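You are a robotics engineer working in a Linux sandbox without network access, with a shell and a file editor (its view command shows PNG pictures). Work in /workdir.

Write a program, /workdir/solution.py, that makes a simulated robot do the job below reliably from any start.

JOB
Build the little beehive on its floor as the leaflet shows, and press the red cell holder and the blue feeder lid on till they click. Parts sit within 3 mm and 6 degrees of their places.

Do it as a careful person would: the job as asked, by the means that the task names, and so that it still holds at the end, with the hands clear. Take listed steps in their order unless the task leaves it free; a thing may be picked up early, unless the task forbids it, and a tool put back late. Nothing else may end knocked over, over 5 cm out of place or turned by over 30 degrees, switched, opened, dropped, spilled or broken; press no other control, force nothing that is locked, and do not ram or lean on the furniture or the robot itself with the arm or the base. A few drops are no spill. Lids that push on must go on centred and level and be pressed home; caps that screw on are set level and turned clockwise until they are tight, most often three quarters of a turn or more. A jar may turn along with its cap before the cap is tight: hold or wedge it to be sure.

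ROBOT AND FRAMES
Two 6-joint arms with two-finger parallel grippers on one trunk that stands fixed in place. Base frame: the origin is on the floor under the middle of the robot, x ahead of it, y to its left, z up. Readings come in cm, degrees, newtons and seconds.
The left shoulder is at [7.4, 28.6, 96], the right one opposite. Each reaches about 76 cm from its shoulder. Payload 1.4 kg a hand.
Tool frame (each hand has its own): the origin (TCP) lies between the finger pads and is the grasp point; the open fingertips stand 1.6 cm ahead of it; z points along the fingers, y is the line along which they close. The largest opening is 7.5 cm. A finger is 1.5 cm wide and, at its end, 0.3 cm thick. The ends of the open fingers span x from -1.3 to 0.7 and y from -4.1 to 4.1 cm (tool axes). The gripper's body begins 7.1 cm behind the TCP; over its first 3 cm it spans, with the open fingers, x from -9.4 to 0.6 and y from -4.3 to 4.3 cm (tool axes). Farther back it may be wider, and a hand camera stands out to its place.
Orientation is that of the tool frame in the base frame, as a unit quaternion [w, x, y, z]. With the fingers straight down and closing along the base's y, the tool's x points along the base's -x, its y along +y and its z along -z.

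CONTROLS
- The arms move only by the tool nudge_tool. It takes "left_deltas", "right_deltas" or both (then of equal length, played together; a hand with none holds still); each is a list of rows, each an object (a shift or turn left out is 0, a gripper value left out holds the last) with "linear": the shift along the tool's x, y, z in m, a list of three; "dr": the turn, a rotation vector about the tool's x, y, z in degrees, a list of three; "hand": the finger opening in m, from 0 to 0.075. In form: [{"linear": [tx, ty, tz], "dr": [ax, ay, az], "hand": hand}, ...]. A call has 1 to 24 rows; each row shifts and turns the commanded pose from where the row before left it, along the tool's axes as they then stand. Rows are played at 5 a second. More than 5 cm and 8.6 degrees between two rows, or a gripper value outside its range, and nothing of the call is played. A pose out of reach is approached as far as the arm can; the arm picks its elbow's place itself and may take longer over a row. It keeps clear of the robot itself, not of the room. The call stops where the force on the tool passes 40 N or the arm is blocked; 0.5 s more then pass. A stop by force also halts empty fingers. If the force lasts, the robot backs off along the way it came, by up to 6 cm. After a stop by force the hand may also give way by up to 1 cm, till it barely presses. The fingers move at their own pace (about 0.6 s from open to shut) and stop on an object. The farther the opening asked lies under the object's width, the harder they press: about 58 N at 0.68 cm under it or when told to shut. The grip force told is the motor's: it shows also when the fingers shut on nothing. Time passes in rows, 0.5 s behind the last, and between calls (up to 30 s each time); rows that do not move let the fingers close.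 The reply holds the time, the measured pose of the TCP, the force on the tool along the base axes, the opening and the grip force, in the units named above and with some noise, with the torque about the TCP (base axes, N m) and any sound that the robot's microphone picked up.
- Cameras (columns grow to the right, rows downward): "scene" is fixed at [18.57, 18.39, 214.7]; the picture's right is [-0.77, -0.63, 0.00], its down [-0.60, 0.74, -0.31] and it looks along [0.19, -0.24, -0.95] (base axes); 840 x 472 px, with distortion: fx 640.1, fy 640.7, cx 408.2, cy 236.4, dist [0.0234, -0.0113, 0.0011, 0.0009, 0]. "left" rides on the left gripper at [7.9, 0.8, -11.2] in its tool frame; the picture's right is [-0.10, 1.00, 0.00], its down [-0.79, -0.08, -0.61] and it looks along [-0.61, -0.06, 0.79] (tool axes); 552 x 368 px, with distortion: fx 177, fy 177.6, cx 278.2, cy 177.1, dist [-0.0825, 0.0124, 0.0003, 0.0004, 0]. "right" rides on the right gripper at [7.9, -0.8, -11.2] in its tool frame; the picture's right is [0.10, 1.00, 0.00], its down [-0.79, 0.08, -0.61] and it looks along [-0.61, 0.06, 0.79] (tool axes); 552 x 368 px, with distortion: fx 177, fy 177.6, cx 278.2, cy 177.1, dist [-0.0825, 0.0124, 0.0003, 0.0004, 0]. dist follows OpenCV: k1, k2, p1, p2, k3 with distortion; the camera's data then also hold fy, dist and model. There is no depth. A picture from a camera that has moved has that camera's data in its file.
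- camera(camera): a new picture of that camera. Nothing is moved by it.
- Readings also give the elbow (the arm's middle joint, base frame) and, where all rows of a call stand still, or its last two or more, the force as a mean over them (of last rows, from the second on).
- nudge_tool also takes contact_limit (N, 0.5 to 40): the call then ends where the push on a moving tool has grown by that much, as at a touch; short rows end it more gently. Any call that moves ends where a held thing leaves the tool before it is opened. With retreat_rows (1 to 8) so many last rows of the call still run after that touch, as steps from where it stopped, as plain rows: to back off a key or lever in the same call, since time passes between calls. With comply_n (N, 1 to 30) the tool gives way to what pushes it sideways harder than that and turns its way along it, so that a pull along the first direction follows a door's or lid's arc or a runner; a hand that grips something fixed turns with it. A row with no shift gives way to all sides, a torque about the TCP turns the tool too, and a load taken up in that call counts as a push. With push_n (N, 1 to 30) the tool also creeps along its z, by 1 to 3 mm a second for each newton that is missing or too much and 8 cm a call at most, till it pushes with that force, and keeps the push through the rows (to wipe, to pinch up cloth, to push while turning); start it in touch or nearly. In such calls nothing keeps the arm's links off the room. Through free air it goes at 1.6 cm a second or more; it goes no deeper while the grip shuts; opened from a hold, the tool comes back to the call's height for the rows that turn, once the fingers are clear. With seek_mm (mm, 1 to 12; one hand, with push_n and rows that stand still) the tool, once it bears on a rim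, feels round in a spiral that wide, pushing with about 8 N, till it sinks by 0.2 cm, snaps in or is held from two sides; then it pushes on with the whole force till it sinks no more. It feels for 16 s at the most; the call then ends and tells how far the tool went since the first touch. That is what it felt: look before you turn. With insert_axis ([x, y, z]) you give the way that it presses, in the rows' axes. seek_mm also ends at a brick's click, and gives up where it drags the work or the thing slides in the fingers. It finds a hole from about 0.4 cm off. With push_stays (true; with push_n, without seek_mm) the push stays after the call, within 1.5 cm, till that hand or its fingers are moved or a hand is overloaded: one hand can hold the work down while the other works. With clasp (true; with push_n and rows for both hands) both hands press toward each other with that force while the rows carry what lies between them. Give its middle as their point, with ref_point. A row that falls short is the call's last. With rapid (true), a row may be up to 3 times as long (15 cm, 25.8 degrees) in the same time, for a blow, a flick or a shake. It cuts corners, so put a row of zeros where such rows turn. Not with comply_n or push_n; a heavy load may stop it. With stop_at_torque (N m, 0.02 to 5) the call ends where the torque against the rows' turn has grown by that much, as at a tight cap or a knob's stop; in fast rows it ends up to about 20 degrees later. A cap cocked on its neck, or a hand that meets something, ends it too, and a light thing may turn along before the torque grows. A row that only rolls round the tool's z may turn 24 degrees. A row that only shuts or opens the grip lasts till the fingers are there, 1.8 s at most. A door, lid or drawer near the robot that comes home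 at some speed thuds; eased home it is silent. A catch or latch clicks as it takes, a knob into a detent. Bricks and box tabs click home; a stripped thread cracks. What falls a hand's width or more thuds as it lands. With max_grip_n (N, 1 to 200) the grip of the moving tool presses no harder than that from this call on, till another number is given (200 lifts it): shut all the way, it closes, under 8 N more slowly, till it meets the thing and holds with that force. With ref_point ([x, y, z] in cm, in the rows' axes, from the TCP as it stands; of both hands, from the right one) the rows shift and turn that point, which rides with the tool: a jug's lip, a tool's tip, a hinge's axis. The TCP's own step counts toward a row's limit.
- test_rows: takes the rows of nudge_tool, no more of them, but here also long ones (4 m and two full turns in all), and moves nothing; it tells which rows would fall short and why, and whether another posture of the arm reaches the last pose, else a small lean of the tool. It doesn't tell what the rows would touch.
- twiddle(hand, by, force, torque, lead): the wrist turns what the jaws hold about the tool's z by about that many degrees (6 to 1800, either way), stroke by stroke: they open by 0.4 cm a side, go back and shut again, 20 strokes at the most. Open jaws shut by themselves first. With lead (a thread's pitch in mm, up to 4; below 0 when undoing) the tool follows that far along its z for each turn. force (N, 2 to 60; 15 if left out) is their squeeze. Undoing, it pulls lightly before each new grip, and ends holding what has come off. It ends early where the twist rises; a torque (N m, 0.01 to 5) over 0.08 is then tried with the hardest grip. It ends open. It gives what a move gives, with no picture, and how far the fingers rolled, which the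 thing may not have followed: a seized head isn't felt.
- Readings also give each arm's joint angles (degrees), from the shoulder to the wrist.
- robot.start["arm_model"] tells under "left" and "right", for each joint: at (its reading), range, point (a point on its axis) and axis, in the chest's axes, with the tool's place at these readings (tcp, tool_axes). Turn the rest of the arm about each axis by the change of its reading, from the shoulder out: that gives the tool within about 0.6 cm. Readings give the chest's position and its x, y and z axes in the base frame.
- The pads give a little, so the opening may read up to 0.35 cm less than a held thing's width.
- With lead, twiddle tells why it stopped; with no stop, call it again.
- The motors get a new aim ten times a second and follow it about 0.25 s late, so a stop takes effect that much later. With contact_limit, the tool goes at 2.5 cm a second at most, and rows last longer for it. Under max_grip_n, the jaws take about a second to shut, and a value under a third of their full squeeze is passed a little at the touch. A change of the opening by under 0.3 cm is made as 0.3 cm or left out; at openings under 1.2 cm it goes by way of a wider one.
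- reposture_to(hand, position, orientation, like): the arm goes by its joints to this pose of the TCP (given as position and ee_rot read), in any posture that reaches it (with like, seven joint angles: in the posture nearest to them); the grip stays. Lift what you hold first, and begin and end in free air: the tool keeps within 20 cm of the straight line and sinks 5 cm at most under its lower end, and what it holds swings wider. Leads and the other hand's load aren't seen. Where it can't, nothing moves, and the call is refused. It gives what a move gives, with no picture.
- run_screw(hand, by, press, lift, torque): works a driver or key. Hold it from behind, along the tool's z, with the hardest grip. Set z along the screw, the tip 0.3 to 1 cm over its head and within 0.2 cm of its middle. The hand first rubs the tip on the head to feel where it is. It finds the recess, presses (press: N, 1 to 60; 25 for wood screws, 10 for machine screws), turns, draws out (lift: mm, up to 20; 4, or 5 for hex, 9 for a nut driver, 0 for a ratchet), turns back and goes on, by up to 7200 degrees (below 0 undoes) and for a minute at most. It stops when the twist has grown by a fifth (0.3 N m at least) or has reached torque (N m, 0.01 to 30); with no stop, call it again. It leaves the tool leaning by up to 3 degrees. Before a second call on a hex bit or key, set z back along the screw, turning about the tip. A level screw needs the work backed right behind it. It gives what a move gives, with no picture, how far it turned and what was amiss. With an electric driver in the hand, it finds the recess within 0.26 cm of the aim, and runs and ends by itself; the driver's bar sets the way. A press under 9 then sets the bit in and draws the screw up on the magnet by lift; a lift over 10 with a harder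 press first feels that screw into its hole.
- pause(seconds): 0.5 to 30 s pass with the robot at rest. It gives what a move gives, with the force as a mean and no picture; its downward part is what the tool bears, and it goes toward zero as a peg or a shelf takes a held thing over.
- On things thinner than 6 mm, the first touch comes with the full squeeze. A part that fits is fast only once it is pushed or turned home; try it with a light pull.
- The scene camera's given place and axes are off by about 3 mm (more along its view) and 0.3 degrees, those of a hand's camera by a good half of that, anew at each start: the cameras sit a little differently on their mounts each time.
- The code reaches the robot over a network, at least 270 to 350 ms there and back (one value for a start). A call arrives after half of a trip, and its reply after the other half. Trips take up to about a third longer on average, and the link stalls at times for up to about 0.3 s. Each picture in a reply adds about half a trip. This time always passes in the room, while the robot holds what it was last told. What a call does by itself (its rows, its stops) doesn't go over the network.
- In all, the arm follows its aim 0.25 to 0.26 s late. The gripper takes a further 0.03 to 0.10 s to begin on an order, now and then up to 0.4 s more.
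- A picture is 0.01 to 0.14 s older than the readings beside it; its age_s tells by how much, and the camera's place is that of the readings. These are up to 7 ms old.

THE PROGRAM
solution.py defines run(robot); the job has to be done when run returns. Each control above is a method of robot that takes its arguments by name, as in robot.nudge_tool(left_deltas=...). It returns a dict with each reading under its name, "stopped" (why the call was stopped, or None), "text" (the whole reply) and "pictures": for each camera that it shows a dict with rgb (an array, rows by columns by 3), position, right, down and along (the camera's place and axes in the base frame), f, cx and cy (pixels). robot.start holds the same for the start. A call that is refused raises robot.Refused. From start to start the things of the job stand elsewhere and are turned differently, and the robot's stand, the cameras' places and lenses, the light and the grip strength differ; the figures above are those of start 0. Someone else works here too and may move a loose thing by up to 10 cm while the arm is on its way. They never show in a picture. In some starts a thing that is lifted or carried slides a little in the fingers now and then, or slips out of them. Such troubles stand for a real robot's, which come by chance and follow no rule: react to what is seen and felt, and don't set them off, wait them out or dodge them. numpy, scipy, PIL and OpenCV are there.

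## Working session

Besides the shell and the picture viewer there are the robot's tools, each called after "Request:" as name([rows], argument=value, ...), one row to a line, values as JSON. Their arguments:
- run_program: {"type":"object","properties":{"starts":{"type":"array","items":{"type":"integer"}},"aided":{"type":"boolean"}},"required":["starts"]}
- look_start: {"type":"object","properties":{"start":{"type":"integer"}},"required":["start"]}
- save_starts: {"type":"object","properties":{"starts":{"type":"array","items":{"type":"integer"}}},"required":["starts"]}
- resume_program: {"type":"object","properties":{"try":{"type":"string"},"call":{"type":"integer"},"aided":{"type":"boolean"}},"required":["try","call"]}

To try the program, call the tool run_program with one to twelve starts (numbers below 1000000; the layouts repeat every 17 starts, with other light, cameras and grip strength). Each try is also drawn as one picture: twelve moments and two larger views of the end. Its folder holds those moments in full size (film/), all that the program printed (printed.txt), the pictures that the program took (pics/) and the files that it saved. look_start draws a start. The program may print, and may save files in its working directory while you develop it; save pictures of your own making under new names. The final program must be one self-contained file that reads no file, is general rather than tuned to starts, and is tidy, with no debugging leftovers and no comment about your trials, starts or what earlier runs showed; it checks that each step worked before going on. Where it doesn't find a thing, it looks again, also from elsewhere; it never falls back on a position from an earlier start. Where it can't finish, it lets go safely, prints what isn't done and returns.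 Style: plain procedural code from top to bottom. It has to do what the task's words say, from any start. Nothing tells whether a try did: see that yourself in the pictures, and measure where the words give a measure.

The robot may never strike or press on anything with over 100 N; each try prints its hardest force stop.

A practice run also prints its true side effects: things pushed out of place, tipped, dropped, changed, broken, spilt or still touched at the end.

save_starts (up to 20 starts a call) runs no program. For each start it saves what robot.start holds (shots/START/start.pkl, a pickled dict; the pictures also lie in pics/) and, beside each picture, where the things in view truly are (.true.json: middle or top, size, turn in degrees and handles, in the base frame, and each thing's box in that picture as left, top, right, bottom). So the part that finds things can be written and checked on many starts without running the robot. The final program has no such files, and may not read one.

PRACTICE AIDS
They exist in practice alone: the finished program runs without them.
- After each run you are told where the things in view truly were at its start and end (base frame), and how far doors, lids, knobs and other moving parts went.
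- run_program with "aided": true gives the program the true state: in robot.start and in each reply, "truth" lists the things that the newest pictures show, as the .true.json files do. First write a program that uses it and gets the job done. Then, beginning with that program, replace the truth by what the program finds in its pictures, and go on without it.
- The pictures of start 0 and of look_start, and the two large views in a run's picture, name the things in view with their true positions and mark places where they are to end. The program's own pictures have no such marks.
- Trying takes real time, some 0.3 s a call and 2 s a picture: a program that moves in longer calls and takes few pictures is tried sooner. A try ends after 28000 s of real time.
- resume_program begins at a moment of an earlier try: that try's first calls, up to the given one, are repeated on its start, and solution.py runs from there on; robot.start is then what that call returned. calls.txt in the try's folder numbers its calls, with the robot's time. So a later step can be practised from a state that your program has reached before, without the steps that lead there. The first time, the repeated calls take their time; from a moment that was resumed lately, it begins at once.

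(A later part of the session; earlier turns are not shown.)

View /workdir/runs/021_start37/film.png

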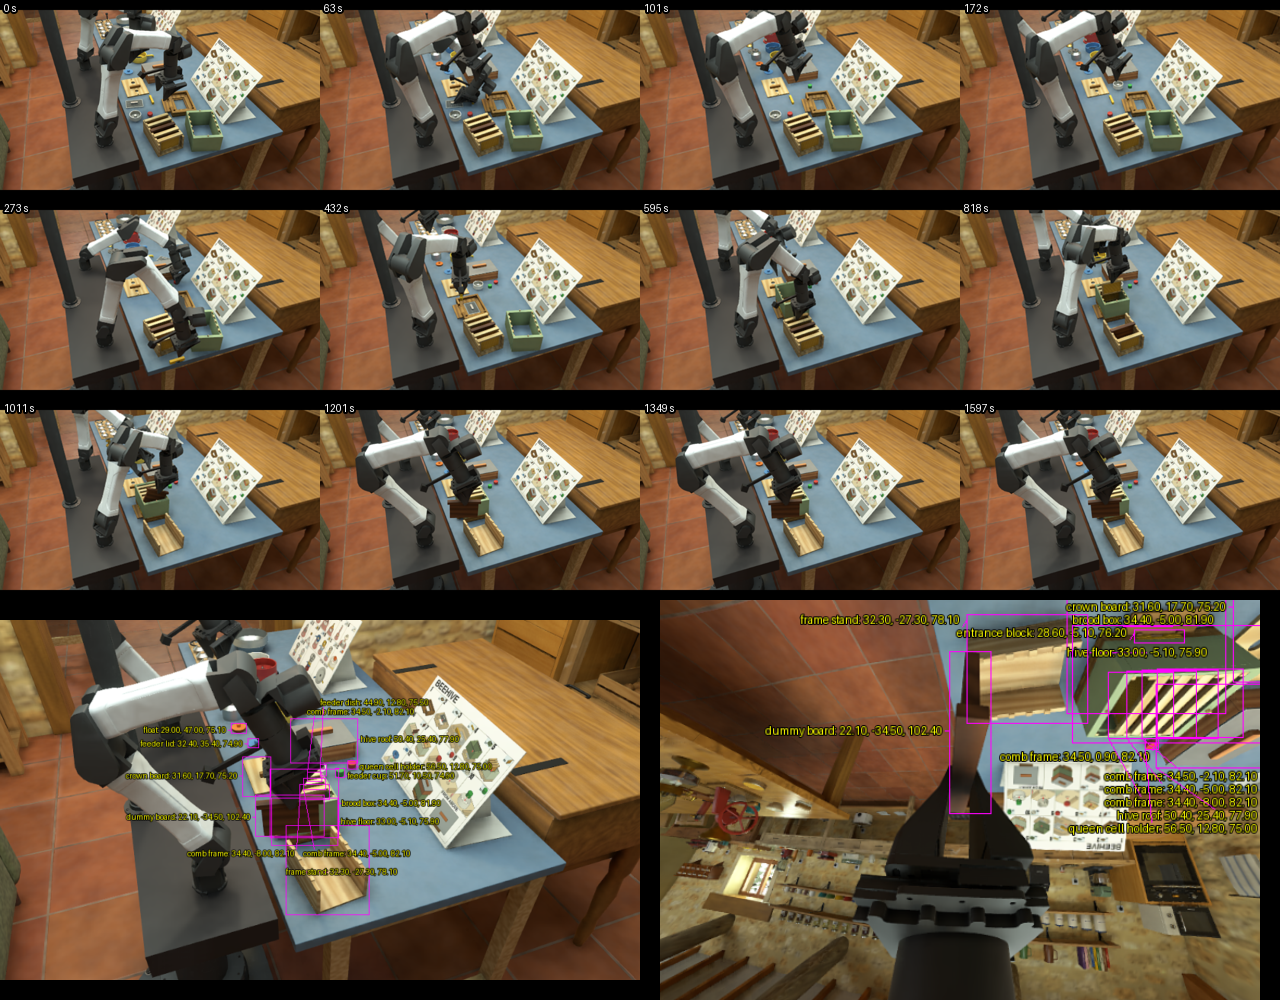

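View /workdir/runs/021_start26/film.png

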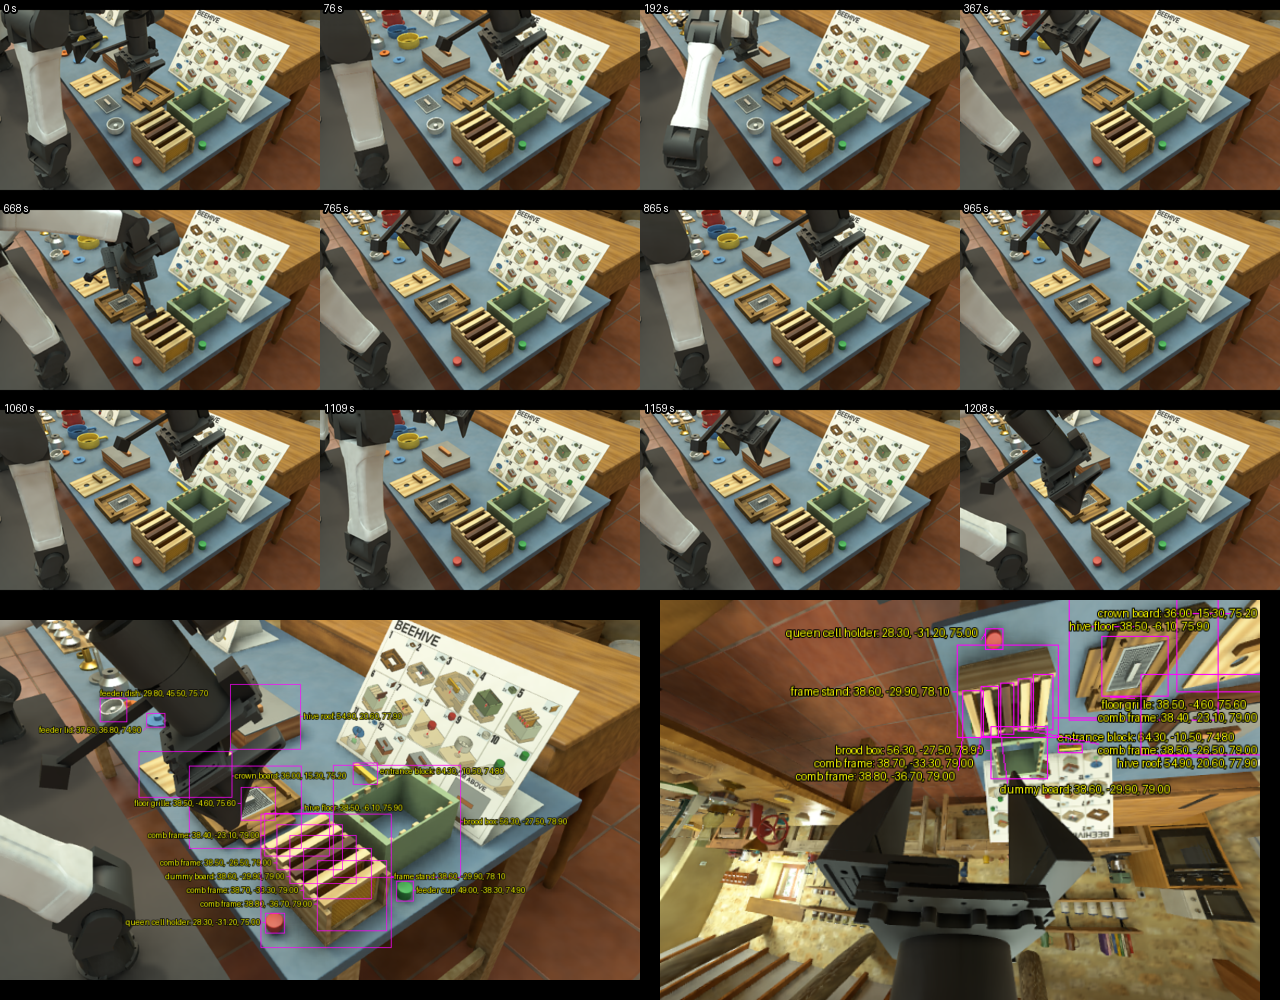

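```bash
cd /workdir && ls -ld --time-style=full-iso runs/021* | cut -c24- && cat src/c_arm.py src/i_move.py
```

```text
t 4096 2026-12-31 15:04:42.132988912 +0000 runs/021_start26
t 4096 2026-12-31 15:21:46.917032135 +0000 runs/021_start27
t 4096 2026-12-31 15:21:11.409030638 +0000 runs/021_start29
t 4096 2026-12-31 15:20:38.261029239 +0000 runs/021_start37


# --------------------------------------------------------------------------------------------------------------- arms
# Joint angles are counted here as: swing, shoulder, elbow, wrist pitch, wrist yaw, roll; the same way on both arms.

HANDS = ("left", "right")
ARM_FOOT = {"left": np.array([6.0, 30.0, 96.0]), "right": np.array([6.0, -30.0, 96.0])}
LINKS = np.array([[0, 0, 0], [2, 0, 0], [0, 0, 26.4], [-6, 0, 24.5], [0, 0, 7.4], [0, 0, 0], [4.4, 0, 16.63]])
JOINT_AXES = np.eye(3)[[2, 1, 1, 1, 0, 2]]
JOINT_LOW = np.array([-140.0, -88.0, 14.0, -88.0, -88.0, -118.0])
JOINT_HIGH = np.array([140.0, 118.0, 175.0, 88.0, 88.0, 118.0])


def joint_frames(hand, joints):
    """The frames of the six joints and, last, of the tool."""
    frames = [pose(ARM_FOOT[hand])]
    for link, axis, angle in zip(LINKS, JOINT_AXES, joints):
        frames.append(frames[-1] @ shifted(*link) @ turned(*axis * angle))
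    return frames[1:] + [frames[-1] @ shifted(*LINKS[6])]


def tool_at(hand, joints):
    return joint_frames(hand, joints)[6]


def joints_for(hand, tools):
    """The joint angles for one tool pose or a stack of them; out of reach, the elbow's angle falls under its range."""
    axes = tools[..., :3, :3]
    wrist = tools[..., :3, 3] - axes @ LINKS[6] - ARM_FOOT[hand]
    swing = np.arctan2(wrist[..., 1], wrist[..., 0])
    cos, sin = np.cos(swing)[..., None], np.sin(swing)[..., None]
    outward, sideways = cos * axes[..., 0, :] + sin * axes[..., 1, :], cos * axes[..., 1, :] - sin * axes[..., 0, :]
    pitch = np.arctan2(outward[..., 2], axes[..., 2, 2]) % (2 * np.pi)
    out = length(wrist[..., :2]) - LINKS[1, 0] - LINKS[4, 2] * np.sin(pitch)
    up = wrist[..., 2] - LINKS[4, 2] * np.cos(pitch)
    upper, fore = length(LINKS[2:4])
    cos_bend = (out ** 2 + up ** 2 - upper ** 2 - fore ** 2) / (2 * upper * fore)
    bend = np.arccos(np.clip(cos_bend, -1, 1)) - np.maximum(cos_bend - 1, 0)
    shoulder = np.arctan2(out, up) - np.arctan2(fore * np.sin(bend), upper + fore * np.cos(bend))
    elbow = bend - np.arctan2(LINKS[3, 0], LINKS[3, 2])
    yaw, roll = np.arcsin(np.clip(-sideways[..., 2], -1, 1)), np.arctan2(sideways[..., 0], sideways[..., 1])
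    return np.degrees(np.stack([swing, shoulder, elbow, pitch - shoulder - elbow, yaw, roll], axis=-1))


def jacobian(hand, joints):
    """The tool's shift and turn, in the base's axes, for a degree of each joint."""
    frames = joint_frames(hand, joints)
    axes = np.array([frame[:3, :3] @ axis for frame, axis in zip(frames, JOINT_AXES)])
    levers = frames[6][:3, 3] - np.array([frame[:3, 3] for frame in frames[:6]])
    return np.vstack([np.radians(np.cross(axes, levers)).T, axes.T])


def read_tool(reply, hand):
    return pose(reply[hand + "_position"], Rotation.from_quat(np.roll(reply[hand + "_ee_rot"], -1)).as_matrix())


def read_joints(reply, hand):
    """The joint angles, from their own coarse readings and the finer reading of the tool's position."""
    side = 1 if hand == "right" else -1
    joints = (np.delete(reply[hand + "_joint angles"], 2) - [0, 0, 0, 0, 90, 0]) * [side, 1, 1, 1, side, side]
    chest = pose(reply["chest position"], np.transpose(reply["chest axes"])) @ shifted(z=-ARM_FOOT[hand][2])
    missing = into(chest, np.array(reply[hand + "_position"])) - tool_at(hand, joints)[:3, 3]
    rates = jacobian(hand, joints)[:3]
    return joints + rates.T @ np.linalg.solve(rates @ rates.T + 0.03 * np.eye(3), missing)


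def row_between(first, second):
    step = step_between(first, second)
    return {"linear": (step[:3] / 100).tolist(), "dr": step[3:].tolist()}


def tool_pose(place, heading=0.0, pitch=0.0, roll=0.0):
    """The tool with its fingers down, then pitched toward the heading and rolled about the fingers."""
    return shifted(*place) @ turned(z=heading) @ turned(y=180 - pitch) @ turned(z=roll)


# ------------------------------------------------------------------------------------------------------------- moving
# A joint's command has to lead its reading by a steady sag and, while it turns, by the slack of its friction. Both are
# learnt on the way. A joint that breaks loose goes some least way, so a smaller change needs a run-up.

SAG = np.array([0.0, -0.27, 0.0, -0.2, 0.0, 0.05])
SLACK = np.array([0.4, 1.35, 0.82, 0.64, 0.72, 0.6])
LEAST_CHANGE = np.array([0.25, 0.5, 0.45, 0.35, 0.35, 0.35])
RUN_UP = np.array([0.7, 1.1, 1.1, 1.0, 1.0, 1.0])
RUN_UP_WAY = np.array([1, 1, 1, -1, 1, 1])
RUN_UP_ERROR = np.array([0.12, 0.23, 0.35, 0.22, 0.15, 0.18])
STIFFNESS = np.array([80.0, 80.0, 80.0, 10.0, 10.0, 10.0])      # N m per radian
JOINT_SETS = np.array(list(itertools.product((0, 1), repeat=6)))
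SHOULDER = np.eye(6)[1]
TCP = np.zeros(3)
HEARD = []


def take_readings(reply):
    HEARD.extend(sound for sound in ("click", "snap") if sound in reply["text"])
    for hand in HANDS:
        ARMS[hand]["opening"] = reply[hand + "_opening"]
        assume(hand, read_joints(reply, hand))


def has_clicked():
    """Whether the part that is next has been heard to click home."""
    return bool(HEARD) and any(PARTS[name]["clicks"] for name in ORDER[len(BUILT):][:1])


def wake_arms(robot):
    """Takes the first readings, and sets the cameras where they are said to be."""
    pictures = robot.start["pictures"]
    take_readings(robot.start)
    put("scene camera", camera_pose(pictures["scene"]))
    for hand in HANDS:
        ARMS[hand].update(command=ARMS[hand]["joints"], sag=SAG, slack=SLACK, seen_at=None, width=0.0,
                          doubt=np.array([np.diag([0.2, slack / 4]) ** 2 for slack in SLACK]))
        put(hand + " camera", where(hand) @ inverse(read_tool(robot.start, hand)) @ camera_pose(pictures[hand]), hand)


def doubt_sag(hand, degrees):
    ARMS[hand]["doubt"][:, 0, 0] += degrees ** 2


def point_rates(hand, point, joints=None):
    """The jacobian for a point in the tool's axes."""
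    joints = ARMS[hand]["joints"] if joints is None else joints
    rates = jacobian(hand, joints)
    rates[:3] += np.cross(np.radians(rates[3:].T), true_tool(hand, joints)[:3, :3] @ point).T
    return rates


def lead_for(hand, joints, point, force):
    """How far the joints' commands have to lead for a point of the tool to bear upward with a force."""
    return np.degrees(np.degrees(point_rates(hand, point, joints)[2]) / 100 * force / STIFFNESS)


def sag_at(hand, joints):
    """The lead that holds the arm in a posture, with what it carries."""
    middles = {name: into(where(hand), carried(where(name), SOLIDS[name].mean(axis=0))) for name in held_by(hand)}
    return ARMS[hand]["sag"] + sum(lead_for(hand, joints, middles[name], PARTS[name]["weight"]) for name in middles)


def learnt_lead(hand):
    return {key: ARMS[hand][key].copy() for key in ("sag", "slack", "doubt")}


def learn_lead(hand, way, shortfall):
    """A Kalman step for each joint's sag and slack, from how far it fell short of its aim when turning that way, or
    strayed when it was to stand still."""
    arm, rates = ARMS[hand], np.c_[(way != 0) | (np.abs(shortfall) > 0.25), way]
    spread = np.einsum("jab,jb->ja", arm["doubt"], rates)
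    gain = spread / (np.sum(spread * rates, axis=1) + RUN_UP_ERROR ** 2)[:, None]
    arm["sag"] = np.clip(arm["sag"] + gain[:, 0] * np.clip(shortfall, -0.8, 0.8), -3, 3)
    arm["slack"] = np.clip(arm["slack"] + gain[:, 1] * np.clip(shortfall, -0.4, 0.4), SLACK / 3, SLACK * 2.5)
    arm["doubt"] += np.diag([0.05, 0.015]) ** 2 - gain[:, :, None] * spread[:, None]


def rows_through(hand, commands):
    tools = [tool_at(hand, joints) for joints in [ARMS[hand]["command"], *commands]]
    return [row_between(*pair) for pair in zip(tools, tools[1:])]


def stay_put(robot, hand, reply):
    """Makes the place where the arm has got to its command again."""
    command = ARMS[hand]["joints"]
    try:
        take_readings(robot.reposture_to(hand=hand, position=reply[hand + "_position"],
                                         orientation=reply[hand + "_ee_rot"], like=reply[hand + "_joint angles"]))
    except robot.Refused:
        return
    ARMS[hand].update(command=command, sag=SAG)
    doubt_sag(hand, 0.3)


def play(robot, hand, commands, opening=None):
    """Plays joint commands as rows, and makes sure that the arm got through and still has what it held."""
    arm = ARMS[hand]
    commands = np.clip(commands, JOINT_LOW + (0, 0, 6, 0, 0, 0), JOINT_HIGH)
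    commands = postures_along(hand, [arm["command"], *commands], 4.6, 8.0)
    rows = rows_through(hand, commands)
    if opening is not None:
        rows[0]["hand"] = min(opening, 7.5) / 100
    for first in range(0, len(rows), 24):
        reply = robot.nudge_tool(**{hand + "_deltas": rows[first:first + 24]})
        take_readings(reply)
        arm["command"] = arm["joints"] if reply["stopped"] else commands[first:first + 24][-1]
        hindered = reply["stopped"] or "out of reach" in reply["text"]
        if "out of reach" in reply["text"] and "other arm" not in reply["text"]:
            SHUNNED[hand].append((arm["command"], 20))
        if hindered:
            stay_put(robot, hand, reply)
        if held_by(hand) and arm["opening"] < arm["width"] / 3:
            name = held_by(hand)[0]
            forget(name)
            raise Trouble(f"the {name} slipped out of the fingers")
        if hindered or "thud" in reply["text"]:
            raise Trouble(f"the {hand} arm was hindered" if hindered else "something has fallen")
    return reply


def set_grip(robot, hand, opening):
    play(robot, hand, [ARMS[hand]["command"]] * 3, opening)
    doubt_sag(hand, 0.3)


def travel(robot, hand, goal, opening=None):
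    """Takes the arm briskly to a posture, clear of everything."""
    arm, goal = ARMS[hand], np.clip(goal, JOINT_LOW + (2, 2, 10, 2, 2, 2), JOINT_HIGH - 2)
    if np.abs(goal - arm["joints"]).max() < 3 and (opening is None or abs(opening - arm["opening"]) < 0.3):
        return
    way = plan_way(hand, goal)[1]
    last = next((corner for corner in way[::-1] if np.abs(goal - corner).max() > 1), way[0])
    rest = goal + sag_at(hand, goal)
    end = rest + arm["slack"] * np.clip((goal - last) / 3, -0.6, 0.6)
    fine = postures_along(hand, [arm["command"], *way[1:-1], end], 0.75, 1.45)
    steps = {0, 2, *range(5, len(fine), 3 if held_by(hand) else 5), *(len(fine) - back for back in (1, 2, 4))}
    commands = [posture for step, posture in enumerate(fine) if step in steps] + [end, rest]
    trial = robot.test_rows(**{hand + "_deltas": rows_through(hand, commands[::-1 - len(commands) // 24][::-1])})
    if "would meet" in trial["text"]:
        SHUNNED[hand].append((goal, 20))
        raise Trouble(f"the {hand} arm can't get there")
    reply = play(robot, hand, commands, opening)
    doubt_sag(hand, 0.2)
    if np.abs(goal - arm["joints"]).max() > 3.5:
        stay_put(robot, hand, reply)


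def park(robot, hand):
    travel(robot, hand, REST[hand])


def go_to(robot, hand, tool, opening=None):
    """Takes the tool briskly to a pose; the other arm makes way first where it has to."""
    goal = joints_to_read(hand, tool)
    if is_in_way(other_hand(hand), goal):
        park(robot, other_hand(hand))
    travel(robot, hand, goal, opening)


def creep(robot, hand, change, free=True, run_up=False):
    """Turns the joints slowly by change and leaves them slack. In free air it learns their sag and slack."""
    arm, way = ARMS[hand], np.sign(change)
    if run_up:
        way = np.where(np.abs(change) < RUN_UP, np.abs(way) * RUN_UP_WAY, way)
    aim = arm["joints"] + change
    rest = aim + sag_at(hand, aim)
    end = rest + way * arm["slack"]
    if run_up:
        ramp = [end - share * way * (RUN_UP + 2 * arm["slack"]) for share in (1, 1, 0.75, 0.5, 0.25, 0)]
    else:
        count = max(2, len(postures_along(hand, [arm["joints"], aim], 0.6, 1.8)))
        ramp = list(np.linspace(end - change - 0.1 * way * arm["slack"], end, count + 1))
    play(robot, hand, ramp + [end, end, rest])
    if free:
        learn_lead(hand, way, aim - arm["joints"])


def best_change(hand, rates, wanted, run_up=False):
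    """The change that does most of what the wanted one does, by these weighed rates. Each joint that turns adds its
    own error, and one that would turn by under its least change without a run-up is unsure."""
    joints, miss, used = ARMS[hand]["joints"], rates @ wanted, rates.T * JOINT_SETS[:, :, None]
    changes = np.linalg.solve(used @ used.transpose(0, 2, 1) + 0.01 * np.eye(6), (used @ miss)[..., None])[..., 0]
    changes = (np.clip(joints + changes, JOINT_LOW + SLACK + 0.5, JOINT_HIGH - SLACK - 0.5) - joints) * JOINT_SETS
    errors = np.where(run_up | (np.abs(changes) > LEAST_CHANGE), RUN_UP_ERROR * 0.5, LEAST_CHANGE)
    costs = length(np.hstack([changes @ rates.T - miss, errors * JOINT_SETS * length(rates.T)]))
    return changes[run_up + np.argmin(costs[int(run_up):])]


def steer(robot, hand, goal, point=TCP, twist=0.4, free=True):
    """One slow step toward a tool pose, judged at a point in the tool's axes. twist: the turn that hardly matters."""
    rates = point_rates(hand, point) / np.array([0.06, 0.06, 0.1, 0.7, 0.7, twist])[:, None]
    change = best_change(hand, rates, joints_to_read(hand, goal) - ARMS[hand]["joints"])
    if change.any():
        creep(robot, hand, change, free)


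def glide(robot, hand, goal, point=TCP, twist=0.4, within=0.25):
    """Moves the hand slowly, and straight up or down, to a tool pose."""
    def miss():
        return carried(goal, point) - carried(where(hand), point)

    lead, steps = learnt_lead(hand), int(abs(miss()[2]) / 3.2) + 4
    for step in range(1, steps + 3):
        rise = miss()[2]
        ARMS[hand]["doubt"][:, 1, 1] += 0.15 ** 2 * (step >= steps)
        steer(robot, hand, shifted(z=rise / np.ceil(abs(rise) / 3.5 + 1e-6) - rise) @ goal, point, twist)
        if length(miss()) < within:
            return
        if length(miss()) < within + 0.4 and step >= steps:
            break
    ARMS[hand].update(lead)
    if length(miss()) > within + 0.4:
        raise Trouble(f"the {hand} hand is blocked")


def is_in_reach(hand, tool):
    joints = joints_to_read(hand, tool)
    return np.all((joints > JOINT_LOW + (0, 0, 14, 0, 0, 0)) & (joints < JOINT_HIGH))


def lift(robot, hand, height, gently=True):
    """Raises the hand straight up, as far as the arm reaches."""
    start = where(hand)
    rises = [1.0] * gently + list(np.linspace(gently, height, int(np.ceil((height - gently) / 3.5)) + 1)[1:])
    for rise in rises:
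        if rise <= 1 or is_in_reach(hand, shifted(z=rise) @ start):
            steer(robot, hand, shifted(z=rise) @ start, free=rise > 1)


def sink(robot, hand, goal, point=TCP, twist=0.4):
    """Lowers the hand along the upright line through the goal till it bears on something or is well under the goal."""
    step = 0.7
    while step < 1.5 and where(hand)[2, 3] > goal[2, 3] - 0.4 and not has_clicked():
        height = where(hand)[2, 3]
        steer(robot, hand, shifted(z=height - step - goal[2, 3]) @ goal, point, twist, free=False)
        if height - where(hand)[2, 3] < 0.35:
            step += 0.5 if where(hand)[2, 3] > goal[2, 3] + 0.2 else 1


def bear_down(robot, hand, force):
    """Sets the arm to press straight down with about this force, in newtons, from where it stands."""
    arm = ARMS[hand]
    end = arm["joints"] + sag_at(hand, arm["joints"]) + lead_for(hand, arm["joints"], TCP, -force)
    return play(robot, hand, postures_along(hand, [arm["command"], end], 0.8, 2) + [end])
```

```bash
cd /workdir && cat src/g_find.py src/j_look.py
```

```text
# ------------------------------------------------------------------------------------------------------ finding things
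# A tint is (log red/green, log blue/green, log brightness), less that of the table. A colour runs from shade to light.

COLOURS = {"table": ((0.0, 0.0, -0.7), (0.0, 0.0, 0.2)), "grey": ((0.14, -0.16, -0.5), (0.11, -0.09, 0.5)),
           "pine": ((0.36, -0.56, 0.1), (0.17, -0.26, 0.38)), "brown": ((0.52, -0.95, -1.2), (0.33, -0.42, -0.1)),
           "dark": ((0.55, -0.6, -1.8), (0.36, -0.25, -0.4)), "yellow": ((0.33, -1.3, -0.8), (0.19, -0.6, 0.25)),
           "sage": ((0.03, -0.43, -1.0), (0.04, -0.3, 0.25)), "green": ((-0.66, -0.7, -1.1), (-0.3, -0.42, 0.0)),
           "red": ((1.05, -0.2, -0.7), (0.55, -0.08, 0.05)), "blue": ((-0.38, 0.26, -0.6), (-0.13, 0.11, 0.15))}
PAINT = {"floor": ["brown"], "grille": ["grey"], "block": ["yellow"], "box": ["sage"], "dummy": ["dark"],
         "crown": ["pine"], "holder": ["red"], "dish": ["grey"], "cup": ["green"], "lid": ["blue"], "roof": ["grey"],
         "leaflet": ["grey"], "sheet": ["grey", "pine"], "stand": ["pine", "brown", "dark", "yellow"],
         **dict.fromkeys(FRAMES, ["pine", "yellow", "brown"])}
TABLE_TINT = {}
CELLS = corners(np.arange(10, 100), np.arange(-70, 70), (TABLE,))   # the table's plane, centimetre by centimetre
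GROUND = {"bare": np.zeros(len(CELLS), bool), "ours": np.zeros(len(CELLS), bool)}     # ours: bare, or once under a part


def tint_of(colours):
    logs = np.log(np.maximum(colours, 0) + 10)
    return np.stack([logs[..., 0] - logs[..., 1], logs[..., 2] - logs[..., 1], logs.mean(axis=-1)], axis=-1)


def values_at(image, pixels):
    rows, columns = image.shape[:2]
    return image[np.clip(np.rint(pixels[..., 1]).astype(int), 0, rows - 1),
                 np.clip(np.rint(pixels[..., 0]).astype(int), 0, columns - 1)]


def learn_table_tint(view):
    """Takes the commonest bluish tint in the middle of the work area as the table's."""
    points = corners(np.arange(35, 70), np.arange(-40, 40), (TABLE,))
    pixels, inside = project(view, points)
    tints = tint_of(values_at(view["soft"], pixels[inside & ~robot_hides(view["camera"], points)]))
    blueness = tints[:, 1] - tints[:, 0]
    tint = np.median(tints[blueness >= np.percentile(blueness, 75)], axis=0)
    TABLE_TINT[view["camera"]] = np.median(tints[np.argsort(length((tints - tint)[:, :2]))[:len(tints) // 3]], axis=0)


def shares_of(view, colours):
    """For colours in a view: the share of each of COLOURS."""
    tints = (tint_of(colours) - TABLE_TINT[view["camera"]]).astype(np.float32)
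    likely = []
    for ends in np.array(list(COLOURS.values()), np.float32):
        width = 0.035 + 0.1 * length(ends.mean(axis=0)[:2])
        scale = np.array([width, width, 0.3], np.float32)
        away, run = (tints - ends[0]) / scale, (ends[1] - ends[0]) / scale
        away -= np.clip(away @ run / (run @ run), 0, 1)[..., None] * run
        likely.append((1 + np.sum(away * away, axis=-1) / 6) ** -4.5 / width ** 1.5)
    return np.stack(likely, axis=-1) / (sum(likely) + 0.15)[..., None]


def colour_shares(view):
    if "shares" not in view:
        view["shares"] = shares_of(view, view["soft"])
    return view["shares"]


def map_ground(view):
    """Notes where the view shows the bare table."""
    pixels, inside = project(view, CELLS)
    seen = inside & ~robot_hides(view["camera"], CELLS) & ~things_hide(view["camera"], CELLS, things())
    GROUND["bare"] |= seen & (values_at(colour_shares(view), pixels)[:, 0] > 0.6)
    solid = cv2.morphologyEx(GROUND["bare"].reshape(90, -1).astype(np.uint8), cv2.MORPH_OPEN, np.ones((3, 3)))
    patches = cv2.connectedComponents(cv2.dilate(solid, np.ones((9, 9))))[1][solid > 0]
    GROUND["outline"] = ConvexHull(CELLS[solid.ravel() > 0][patches == np.bincount(patches).argmax(), :2]).equations


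def off_table(points):
    """How far the points lie outside the part of the table that has been seen; below zero inside."""
    return np.max(points[..., :2] @ GROUND["outline"][:, :2].T + GROUND["outline"][:, 2], axis=-1)


def known_cells(names):
    """The cells that have shown the bare table or lie by these things."""
    known = GROUND["bare"].copy()
    for name in names:
        known |= outside_bounds(SHAPES[name], into(where(name), CELLS)) < 2.5 + SHAPES[name]["high"][2] / 3
    return cv2.morphologyEx(known.reshape(90, -1).astype(np.uint8), cv2.MORPH_CLOSE, np.ones((2, 2))).ravel() > 0


def points_inside(shape):
    points = RANDOM.uniform(shape["low"], shape["high"], (3000, 3))
    return points[depth_outside(shape, points) < -0.05][:120]


SOLIDS = {name: points_inside(shape) for name, shape in SHAPES.items()}


def paint_of(name):
    return np.isin(list(COLOURS), PAINT[name]).astype(np.float32)


def paint_at(name, point):
    """The colours that a point on a thing can have. The middle of a frame is all comb."""
    _, across, height = into(where(name), point)
    is_comb = name in FRAMES and abs(across) < 4.2 and 0.8 < height < 6.5
    return np.isin(list(COLOURS), ["yellow"] if is_comb else PAINT[name]).astype(np.float32)


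def family(name):
    return [other for other in things() if name in lineage(other)]


def heights_over(name, points):
    """How high a thing stands over points of the table."""
    frame = where(name)
    sky = frame[:3, 3] + 5000 * UP
    return np.maximum((sky[2] - TABLE) * (1 - first_hit(SHAPES[name], into(frame, sky), into(frame, points))), 0)


def top_samples(name):
    """Points on top of a thing and of what it carries, with their paints, and pairs of low and high points just beside
    it. They are given in the base's axes, from the point on the table under its origin."""
    members = family(name)
    extent = np.vstack([carried(where(member), SHAPES[member]["points"]) for member in members])[:, :2]
    across, along = (np.arange(ends.min() - 1.5, ends.max() + 1.5, 0.25) for ends in extent.T)
    grid = corners(across, along, (TABLE,))
    tops = np.array([heights_over(member, grid) for member in members], np.float32)
    height = tops.max(axis=0).reshape(len(across), -1)
    near, far = (cv2.dilate(height, cv2.getStructuringElement(cv2.MORPH_ELLIPSE, (size, size))) for size in (5, 7))
    core = RANDOM.permutation(np.flatnonzero(cv2.erode(height, np.ones((3, 3))) > 0))[:60]
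    ring = RANDOM.permutation(np.flatnonzero(~binary_fill_holes(near) & (far > 0)))[:40]
    heights = height.ravel()[core] * (RANDOM.uniform(0.2, 1, len(core)) if name == "box" else 1)
    on, origin = grid[core] + np.outer(heights, UP), (*where(name)[:2, 3], TABLE)
    paints = [paint_at(members[index], point) for index, point in zip(tops.argmax(axis=0)[core], on)]
    beside = np.array([grid[ring], grid[ring] + np.outer(far.ravel()[ring], UP)])
    return on - origin, np.reshape(paints, (-1, len(COLOURS))), beside - origin


def open_pixels(view, names):
    """A map of where the picture shows neither the robot nor these things."""
    fx, fy, cx, cy, *distortion = view["lens"]
    rows, columns = view["image"].shape[:2]
    pixels = corners(np.arange(1.5, rows, 4), np.arange(1.5, columns, 4), (0,))[:, None, 1::-1].copy()
    rays = cv2.undistortPoints(pixels, np.array([[fx, 0, cx], [0, fy, cy], [0, 0, 1]]), np.array(distortion, float))
    eye = where(view["camera"])
    rays = np.c_[rays[:, 0], np.ones(len(rays))] @ eye[:3, :3].T
    points = eye[:3, 3] + rays * np.minimum((eye[2, 3] - TABLE) / np.maximum(-rays[:, 2], 1e-6), 400)[:, None]
    hidden = robot_hides(view["camera"], points) | things_hide(view["camera"], points, names)
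    return ~cv2.resize(hidden.reshape(len(np.arange(1.5, rows, 4)), -1).astype(np.uint8), (columns, rows)).astype(bool)


def spread_out(points, places):
    """The points as they lie with the thing at each place (x, y, turn, height)."""
    flat = (points[:, :2] @ (1, 1j)) * np.exp(1j * np.radians(places[:, 2:3])) + places[:, :2] @ [[1], [1j]]
    return np.dstack([flat.real, flat.imag, points[:, 2] + places[:, 3:] + TABLE])


def cell_values(table_map, points):
    return values_at(table_map.reshape(90, -1), (points[..., :2] - CELLS[0, :2])[..., ::-1])


def laid_on(ground, samples, places):
    """The places, each at the height at which the thing lies there on a map of heights."""
    places = np.c_[places[:, :3], np.zeros(len(places))]
    if ground.any():
        places[:, 3] = np.percentile(cell_values(ground, spread_out(samples[0], places)), 80, axis=1, method="lower")
    return places


def colour_match(view, shown, samples, places):
    """For each place: how well the colours on and beside the thing fit, and what share of it shows."""
    core, paints, ring = samples
    pixels, inside = project(view, spread_out(np.vstack([core, *ring]), places))
    seen, shares, count = inside & values_at(shown, pixels), values_at(colour_shares(view), pixels), len(core)
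    on = np.sum(np.sum(shares[:, :count] * paints, axis=-1) * seen[:, :count], axis=1)
    beside = 0.7 * shares[:, count:] @ paints.sum(axis=0) / max(count, 1) + 0.3 * (1 - shares[:, count:, 0])
    beside = np.where(seen[:, count:], beside, 0.15).reshape(len(places), 2, -1)
    showing = seen[:, :count].sum(axis=1)
    return on / (showing + 1) - beside.min(axis=1).sum(axis=1) / max(ring.shape[1], 1), showing / max(count, 1)


def joint_match(views, shown, samples, places):
    """The colour match over several views; what shows only a little counts for less."""
    match, share = np.transpose([colour_match(*pair, samples, places) for pair in zip(views, shown)], (1, 0, 2))
    return np.sum(match * share, axis=0) / np.maximum(share.sum(axis=0), 0.7)


def candidates(views, shown, name, samples, ground, area):
    """The places that the colours speak for, for a thing that lies as it does now on a map of heights; within an area
    of cells, if one is given."""
    size, on_end = size_of(name), abs(where(name)[2, 2]) > 0.5
    spacing = min(0.5 + size / 12, 2.5)
    span = 360 if not on_end or name in ("floor", "crown", "stand") else 1 if is_round(name) else 180
    if name == "leaflet":
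        places = corners(np.arange(50, 100, spacing), np.arange(-40, 25, spacing), (-100, -90, -80))
    else:
        places = corners(np.arange(12, 95, spacing), np.arange(-62, 56, spacing), np.arange(0, span, 22.5))
        places = places[off_table(places) < 3 - size / 5]
    few = samples[0][:16], samples[1][:16], samples[2][:, :6]
    places = laid_on(ground, few, places)
    if area is not None:
        places = places[cell_values(area, spread_out(few[0], places)).mean(axis=1) > 0.8]
    if not len(places):
        return []
    places = places[np.argsort(-joint_match(views, shown, few, places))[:800]]
    for noise in (0.5, 0.4, 0.3, 0.2, 0.1):
        places = places[np.argsort(-joint_match(views, shown, samples, places))[:100]]
        steps = RANDOM.normal(size=(7, len(places), 4)) * (spacing, spacing, 110 * spacing / size, 0) * noise
        places = laid_on(ground, samples, np.vstack([places, *(places + steps)]))
    scores = joint_match(views, shown, samples, places)
    chosen = []
    for place in places[np.argsort(-scores)[:np.sum(scores > max(0.1, 0.6 * scores.max()))]]:
        alike = [length((place - other)[:2]) < 2 and abs(wrapped(place[2] - other[2], span)) < 12 for other in chosen]
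        if len(chosen) < (3 if area is None else 5) and not any(alike):
            chosen.append(place)
    for place in chosen[:(span == 360) * (1 if area is None else 2)]:
        middle = spread_out(samples[0] * (not on_end), place[None])[0].mean(axis=0)
        chosen.append(np.r_[2 * middle[:2] - place[:2], place[2] + 180, place[3]])
    return chosen


def off_rest(name, rest):
    """How far, at most, a thing is above or below where it would be in a rest."""
    return np.abs(carried(where(name) - rest, SHAPES[name]["points"])[:, 2]).max()


def is_standing(name):
    return off_rest(name, RESTS[name][0]) < 0.1


def settled(name, rest):
    """The pose of a thing after it has settled, where it is, into a rest."""
    turn = turned(z=yaw_of(where(name) @ inverse(rest)))
    return pose((*where(name)[:2, 3], rest[2, 3]), (turn @ rest)[:3, :3])


def table_spread(name, shift, turn, askew=False):
    """The spread of a thing that nothing carries. If it lies in a rest it stays so, unless it may lie askew."""
    if askew or min(off_rest(name, rest) for rest in RESTS[name]) > 0.1:
        spread = np.repeat([shift, turn], 3).astype(float)
    else:
        spread = np.r_[shift * (1 - where(name)[2, :3] ** 2), turn * where(name)[2, :3] ** 2]
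    spread[5] *= not is_round(name)
    return np.maximum(spread, 1e-3)


def overall(fit, names=None):
    """The share of these bodies' edge points that a fit has matched."""
    counts, shares = np.transpose([fit[name] for name in names or fit])
    return counts @ shares / (counts.sum() + 4)


def misfit(name):
    """How far a thing reaches into the table or other things, or else how far it floats above all of them."""
    points = carried(where(name), np.vstack([SHAPES[name]["points"], SOLIDS[name]]))
    others = [other for other in things() if name not in lineage(other)]
    gaps = [depth_outside(SHAPES[other], into(where(other), points)).min() for other in others]
    return abs(min(gaps + [points[:, 2].min() - TABLE]))


def search(views, name, rest, places=(), area=None, askew=False):
    """Looks for a thing that lies in a rest, or about so, askew or on top of others; at these places or all over the
    table. One that has strayed is kept to an area, and its edges count for more. Returns a score and the best pose."""
    put(name, rest)
    members, samples = family(name), top_samples(name)
    others = [other for other in things() if other not in members]
    ground = np.max([0 * CELLS[:, 2]] + [heights_over(other, CELLS) for other in others if askew], axis=0)
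    shown = [open_pixels(view, [] if askew else others) for view in views]
    best = 0.0, rest
    for x, y, turn, height in places or candidates(views, shown, name, samples, ground, area):
        put(name, shifted(x, y, height) @ turned(z=turn) @ rest)
        for share in (2.0, 1.5, 1.0, 0.4) if askew else (1.0, 0.4):
            lock_on(views, members, name, table_spread(name, 0.6 * share, 5 * share, askew))
        fit = refine(views, members, {name: table_spread(name, 0.5, 4, askew)}, {name: where(name)})
        if off_rest(name, rest) < 0.25 + size_of(name) / 50:
            put(name, settled(name, rest))
        place = np.zeros((1, 4))
        place[0, :2] = where(name)[:2, 3]
        own = top_samples(name)
        own[2][0, :, 2] = np.minimum(own[2][1, :, 2], height)
        score = joint_match(views, shown, own, place)[0] * overall(fit)
        if area is not None:
            score *= (0.7 + overall(fit)) * (1 if tilt_of(rest) < 45 else 0.93)
        if askew:
            score *= 0.9 / (1 + misfit(name) ** 2 / 2)
        best = max(best, (score, where(name)), key=lambda pair: pair[0])
    return best


def aim_by_colour(view, hand):
    """Turns a hand about its camera till the known things and the bare table show in their colours."""
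    loose = [name for name in things() if WORLD[name]["parent"] is None]
    samples = [top_samples(name) for name in loose]
    ground = CELLS[RANDOM.permutation(np.flatnonzero(GROUND["bare"] & (np.abs(CELLS[:, 1]) < 50)))[:400]]
    points = np.vstack([ground] + [core + (*where(name)[:2, 3], TABLE) for name, (core, _, _) in zip(loose, samples)])
    paints = np.vstack([np.tile(np.eye(len(COLOURS))[0], (len(ground), 1))] + [sample[1] for sample in samples])
    keep = ~things_hide(view["camera"], points + 0.1 * UP, things())
    eye, shown = where(view["camera"]), open_pixels(view, [])
    local, paints = into(eye, points[keep]), paints[keep]
    turns = np.zeros((1, 3))
    for noise, count in ((3.5, 1500), (1.0, 30), (0.4, 30)):
        turns = (turns[:, None] + RANDOM.normal(size=(len(turns), count, 3)) * noise).reshape(-1, 3)
        pixels, inside = project(view, carried(eye, local @ Rotation.from_rotvec(turns, degrees=True).as_matrix()))
        match = np.sum(values_at(colour_shares(view), pixels) * paints, axis=-1)
        scores = np.where(inside & values_at(shown, pixels), match, 0.55).mean(axis=1)
        turns = turns[np.argsort(-scores)[:15]]
    put(hand, eye @ turned(*turns[0]) @ inverse(WORLD[view["camera"]]["pose"]))


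# ------------------------------------------------------------------------------------------------------------ looking

ERROR_SPREAD = np.array([0.5, 0.7, 0.7, 1.5, 1.5, 1.5, 0.3, 0.3, 0.3])
HAND_SPREAD = np.array([0.5, 0.5, 0.5, 1.2, 1.2, 1.2])
SURVEY = [(15, -32, 110, 78, 0, 0), (-22, -10, 92, 80, 0, 0), (-25, 22, 55, 84, 0, 0), (10, 10, 70, 82, 0, 0)]
SURE = {"leaflet": 0.2, "roof": 0.42, "crown": 0.3, "floor": 0.22, "stand": 0.3, "box": 0.35,
        "grille": 0.45, "dish": 0.42, "lid": 0.45, "block": 0.4, "holder": 0.45, "cup": 0.45,
        **dict.fromkeys(IN_STAND, 0.36)}
PLAIN, DOUBTFUL = 0.62, 0.42        # of the evidence that a thing is where it is believed to be
FARTHEST = 75.0                     # ahead of the robot, at which a part can still be fetched
UNSURE = set()                      # parts that may have tipped over or come to lie on something


def take_views(robot, cameras):
    return [make_view(camera, robot.camera(camera=camera)["pictures"][camera]) for camera in cameras]


def learn_error(hand):
    """Makes the arm's error explain where the hand has been seen to be."""
    arm, seen = ARMS[hand], where(hand)
    for _ in range(2):
        tool = true_tool(hand, arm["joints"])
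        miss = (step_between(tool, seen).reshape(2, 3) @ tool[:3, :3].T).ravel()
        rates = np.c_[jacobian(hand, arm["joints"] + arm["error"][:6]), np.eye(6)[:, :3]] * ERROR_SPREAD
        arm["error"] = arm["error"] + ERROR_SPREAD * np.linalg.lstsq(rates, miss, rcond=None)[0]
    arm["seen_at"] = arm["joints"]


def fit_views(views, spreads, boldness=1):
    """Fits the hands, the things on the table and, within these spreads, the things that are in doubt."""
    hands = sorted((hand for hand in HANDS if any(hand in view["camera"] for view in views)), key=held_by)
    names, doubts = others_than("leaflet"), {}
    spreads = {name: spread * boldness for name, spread in spreads.items()}
    for hand in hands:
        arm = ARMS[hand]
        moved = 99 if arm["seen_at"] is None else np.abs(arm["joints"] - arm["seen_at"]).max()
        doubts[hand] = HAND_SPREAD * min((0.2 + moved / 30) * boldness, 1)
        for name in set(spreads) & set(held_by(hand)):
            lock_on([view for view in views if hand in view["camera"]], family(name), name, spreads[name])
        for share in (1, 0.3) if moved > 15 else (1,):
            lock_on(views, names, hand, doubts[hand] * share)
    for name in spreads:
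        lock_on(views, family(name), name, spreads[name])
    free = {name: table_spread(name, 0.15, 0.7) for name in names if WORLD[name]["parent"] is None}
    free.update({view["camera"]: np.full(6, 0.2) for view in views if "scene" in view["camera"]}, **doubts)
    free.update(spreads)
    fit = refine(views, names, free, {name: WORLD[name]["pose"] for name in free})
    for hand in hands:
        learn_error(hand)
    return fit


def colour_seen(views, name):
    """How many of the points inside a thing the views should show, and in what share of them its colour shows."""
    points, matches = carried(where(name), SOLIDS[name]), []
    for view in views:
        pixels, inside = project(view, points)
        hiding = [other for other in things() if other != name]
        inside &= ~robot_hides(view["camera"], points) & ~things_hide(view["camera"], points, hiding)
        matches += list(shares_of(view, values_at(view["soft"], pixels[inside])) @ paint_of(name))
    return len(matches), np.sum(matches) / max(1, len(matches))


def evidence(views, fit, name):
    """How well edges and colours bear out a thing's pose, from 0 to 1. What hardly shows isn't doubted."""
    counts, shares = np.transpose([fit[member] for member in family(name)])
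    count, colour = colour_seen(views, name) if name not in BUILT + ["floor"] * bool(BUILT) else (0, 0.0)
    by_colour = max(0.25, counts.sum() / 400 - 0.1) + (1.5 * count * colour + 6) / (count + 12)
    return min((counts @ shares + 10) / (counts.sum() + 14), by_colour)


def look(robot, cameras, spreads):
    """Takes pictures and fits them, with wider spreads where needed. Makes sure that the things in doubt are there."""
    views, before, fits = take_views(robot, cameras), (dict(WORLD), dict(ARMS)), []
    for boldness in (1, 2.5, 5):
        for state, start in zip((WORLD, ARMS), before):
            state.update({name: dict(entry) for name, entry in start.items()})
        fit = fit_views(views, spreads, boldness)
        scores = {name: evidence(views, fit, name) for name in spreads}
        fits.append((sum(scores.values()) - 0.02 * boldness, scores, dict(WORLD), dict(ARMS)))
        if min(scores.values()) > PLAIN:
            break
    _, scores, world, arms = max(fits, key=lambda entry: entry[0])
    WORLD.update(world)
    for hand in HANDS:
        ARMS[hand] = before[1][hand]
        ARMS[hand].update(arms[hand])
    if min(scores.values()) < DOUBTFUL:
        raise Trouble(f"the {min(scores, key=scores.get)} isn't where it was expected")


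def find_in_place(views, name):
    """Looks whether a part that has been lost is in a slot of the stand or on its seat. Returns whether it is."""
    places = [("stand", slot) for slot in IN_STAND.values()] * (name in IN_STAND)
    places += [(PARTS[name]["carrier"], PARTS[name]["seat"])] * (name == ORDER[len(BUILT)])
    last = where(name)
    for carrier, place in [(carrier, where(carrier) @ place) for carrier, place in places if carrier in things()]:
        taken = any(length(where(other)[:3, 3] - place[:3, 3]) < 1 for other in things() if other in IN_STAND)
        if length((place - last)[:2, 3]) < 8 and not taken:
            put(name, place, carrier)
            lock_on(views, [name], name, seat_spread(name, 1))
            fit = refine(views, [name], {name: seat_spread(name, 1)}, {name: WORLD[name]["pose"]})
            if fit[name][0] > 30 and evidence(views, fit, name) > 0.72:
                return True
            put(name, last, "nowhere")
    return False


def find(views, name, within=None):
    """Searches the views for a thing that stands on the table, or for one that has strayed within some distance and may
    lie anyhow. Keeps it where it fits best, if that is well enough."""
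    if name in PARTS and find_in_place(views, name):
        return 1.0
    last = where(name)
    if within is None:
        score, frame = search(views, name, RESTS[name][0])
    else:
        near = length((CELLS - last[:3, 3])[:, :2]) < within + size_of(name) / 2
        area = GROUND["ours"] & near & (CELLS[:, 0] < FARTHEST)
        found = [search(views, name, rest, area=area, askew=askew) for rest in RESTS[name] for askew in (False, True)]
        found.append(search(views, name, shifted(*-last[:2, 3]) @ last, [(*last[:2, 3], 0, 0)], area, True))
        score, frame = max(found, key=lambda pair: pair[0])
    put(name, *((frame, None) if score > SURE[name] else (last, "nowhere")))
    return score


def settle_turn(views, name):
    """Turns a thing round that looks nearly the same after half a turn, if it fits clearly better that way."""
    now = where(name)
    kept, other = (search(views, name, RESTS[name][0], [(*now[:2, 3], yaw_of(now) + turn, 0)]) for turn in (0, 180))
    put(name, other[1] if other[0] > 1.05 * kept[0] + 0.01 else now)


def find_bearings(views):
    """From the first views: the table, the large things, and how the cameras sit on the hands and the hands point."""
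    for view in views:
        learn_table_tint(view)
    map_ground(views[0])
    for name in SURE:
        put(name, np.eye(4), "nowhere")
    for name, members in COMES_WITH.items():
        for member, place in members.items():
            put(member, place, name)
    for name in missing_things():
        if name not in SMALL:
            find(views[:1], name)
    for hand, view in zip(HANDS, views[1:]):
        camera = view["camera"]
        refine([view], [hand], {camera: np.array([0.15, 0.15, 0.2, 0.17, 0.17, 0.17])}, {camera: WORLD[camera]["pose"]})
        aim_by_colour(view, hand)


def missing_things():
    return [name for name in SURE if WORLD[name]["parent"] == "nowhere"]


def free_parts():
    """The parts that lie by themselves, with nothing in or on them."""
    return [name for name in PARTS if WORLD[name]["parent"] is None and family(name) == [name]]


def check_top(fit):
    """Where a part from the crown board on plainly isn't on its carrier any more, it and those after it are to be built
    again. What it carried has strayed too, unless the lid holds it together."""
    for name in BUILT[ORDER.index("crown"):]:
        if name in fit and fit[name][0] > 100 and fit[name][1] < 0.5 and fit[PARTS[name]["carrier"]][1] > 0.7:
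            for member in [name] if "lid" in family(name) and name == "dish" else family(name):
                forget(member)
            del BUILT[BUILT.index(name):]
            return


def survey(robot):
    """Checks what is on the table and searches for what is missing, from one posture after another till all is found.
    At first all parts stand on the table; later, one that is missing has strayed."""
    first = not TABLE_TINT
    for count, posture in enumerate(SURVEY):
        for hand in HANDS:
            mirror = [1 if hand == "left" else -1, 1, 1, 1, 1, 1]
            travel(robot, hand, np.array(posture, float) * mirror, None if held_by(hand) else 7.5)
        views = take_views(robot, ["scene", *HANDS])
        if not TABLE_TINT:
            find_bearings(views)
        fit = fit_views(views, {name: slip_spread(name, 2) for hand in HANDS for name in held_by(hand)})
        for name in [name for name in fit if WORLD[name]["parent"] is None and evidence(views, fit, name) < DOUBTFUL]:
            forget(name)
        check_top(fit)
        for view in views:
            map_ground(view)
        for name in missing_things():
            strayed = not first and name in PARTS and not (name == "floor" and BUILT)
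            UNSURE.update([name] * strayed)
            find(views, name, 50 if strayed else None)
        GROUND["ours"] |= known_cells(others_than("leaflet"))
        for name in {"floor", "crown"} & set(filter(is_standing, free_parts())):
            settle_turn(views, name)
        if count >= first and set(SURE if first else PARTS) <= set(things()):
            return


def inspect(robot, name):
    """Looks closely, from two sides, at how a part lies that may have strayed."""
    for hand in HANDS:
        travel(robot, hand, plan_watch(other_hand(hand), name, 0), 7.5)
    views = take_views(robot, HANDS)
    forget(name)
    fit_views(views, {})
    find(views, name, 8)
    if name not in things():
        raise Trouble(f"the {name} isn't where it was expected")


def slip_spread(name, scale):
    """The spread of a held part, in its own axes: it can shift and turn between the pads, and little across them."""
    across = np.abs(WORLD[name]["pose"][1, :3])
    spread = np.r_[0.25 - 0.19 * across, 0.8 + 1.7 * across] * scale
    spread[5] *= 1e-3 if PARTS[name]["round"] else 1
    return spread


def seat_spread(name, scale):
    return np.array([0.15, 0.15, 0.15, 1.5, 1.5, 1e-3 if PARTS[name]["round"] else 1.5]) * scale


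def carrier_spreads(name, scale):
    """The spreads of a thing that carries another, and of what it stands on the table with."""
    base = lineage(name)[-1]
    spreads = {base: table_spread(base, 0.3 * scale, 2 * scale)}
    if name != base:
        spreads[name] = seat_spread(name, 0.5) * (1, 1, 0.1, 0.1, 0.1, 0.3)
    return spreads


def rest_spreads(name, scale):
    """The spreads of a thing at rest, and of what carries it."""
    if WORLD[name]["parent"] is None:
        return {name: table_spread(name, 0.5 * scale, 4 * scale)}
    return {**carrier_spreads(WORLD[name]["parent"], scale), name: seat_spread(name, scale)}
```

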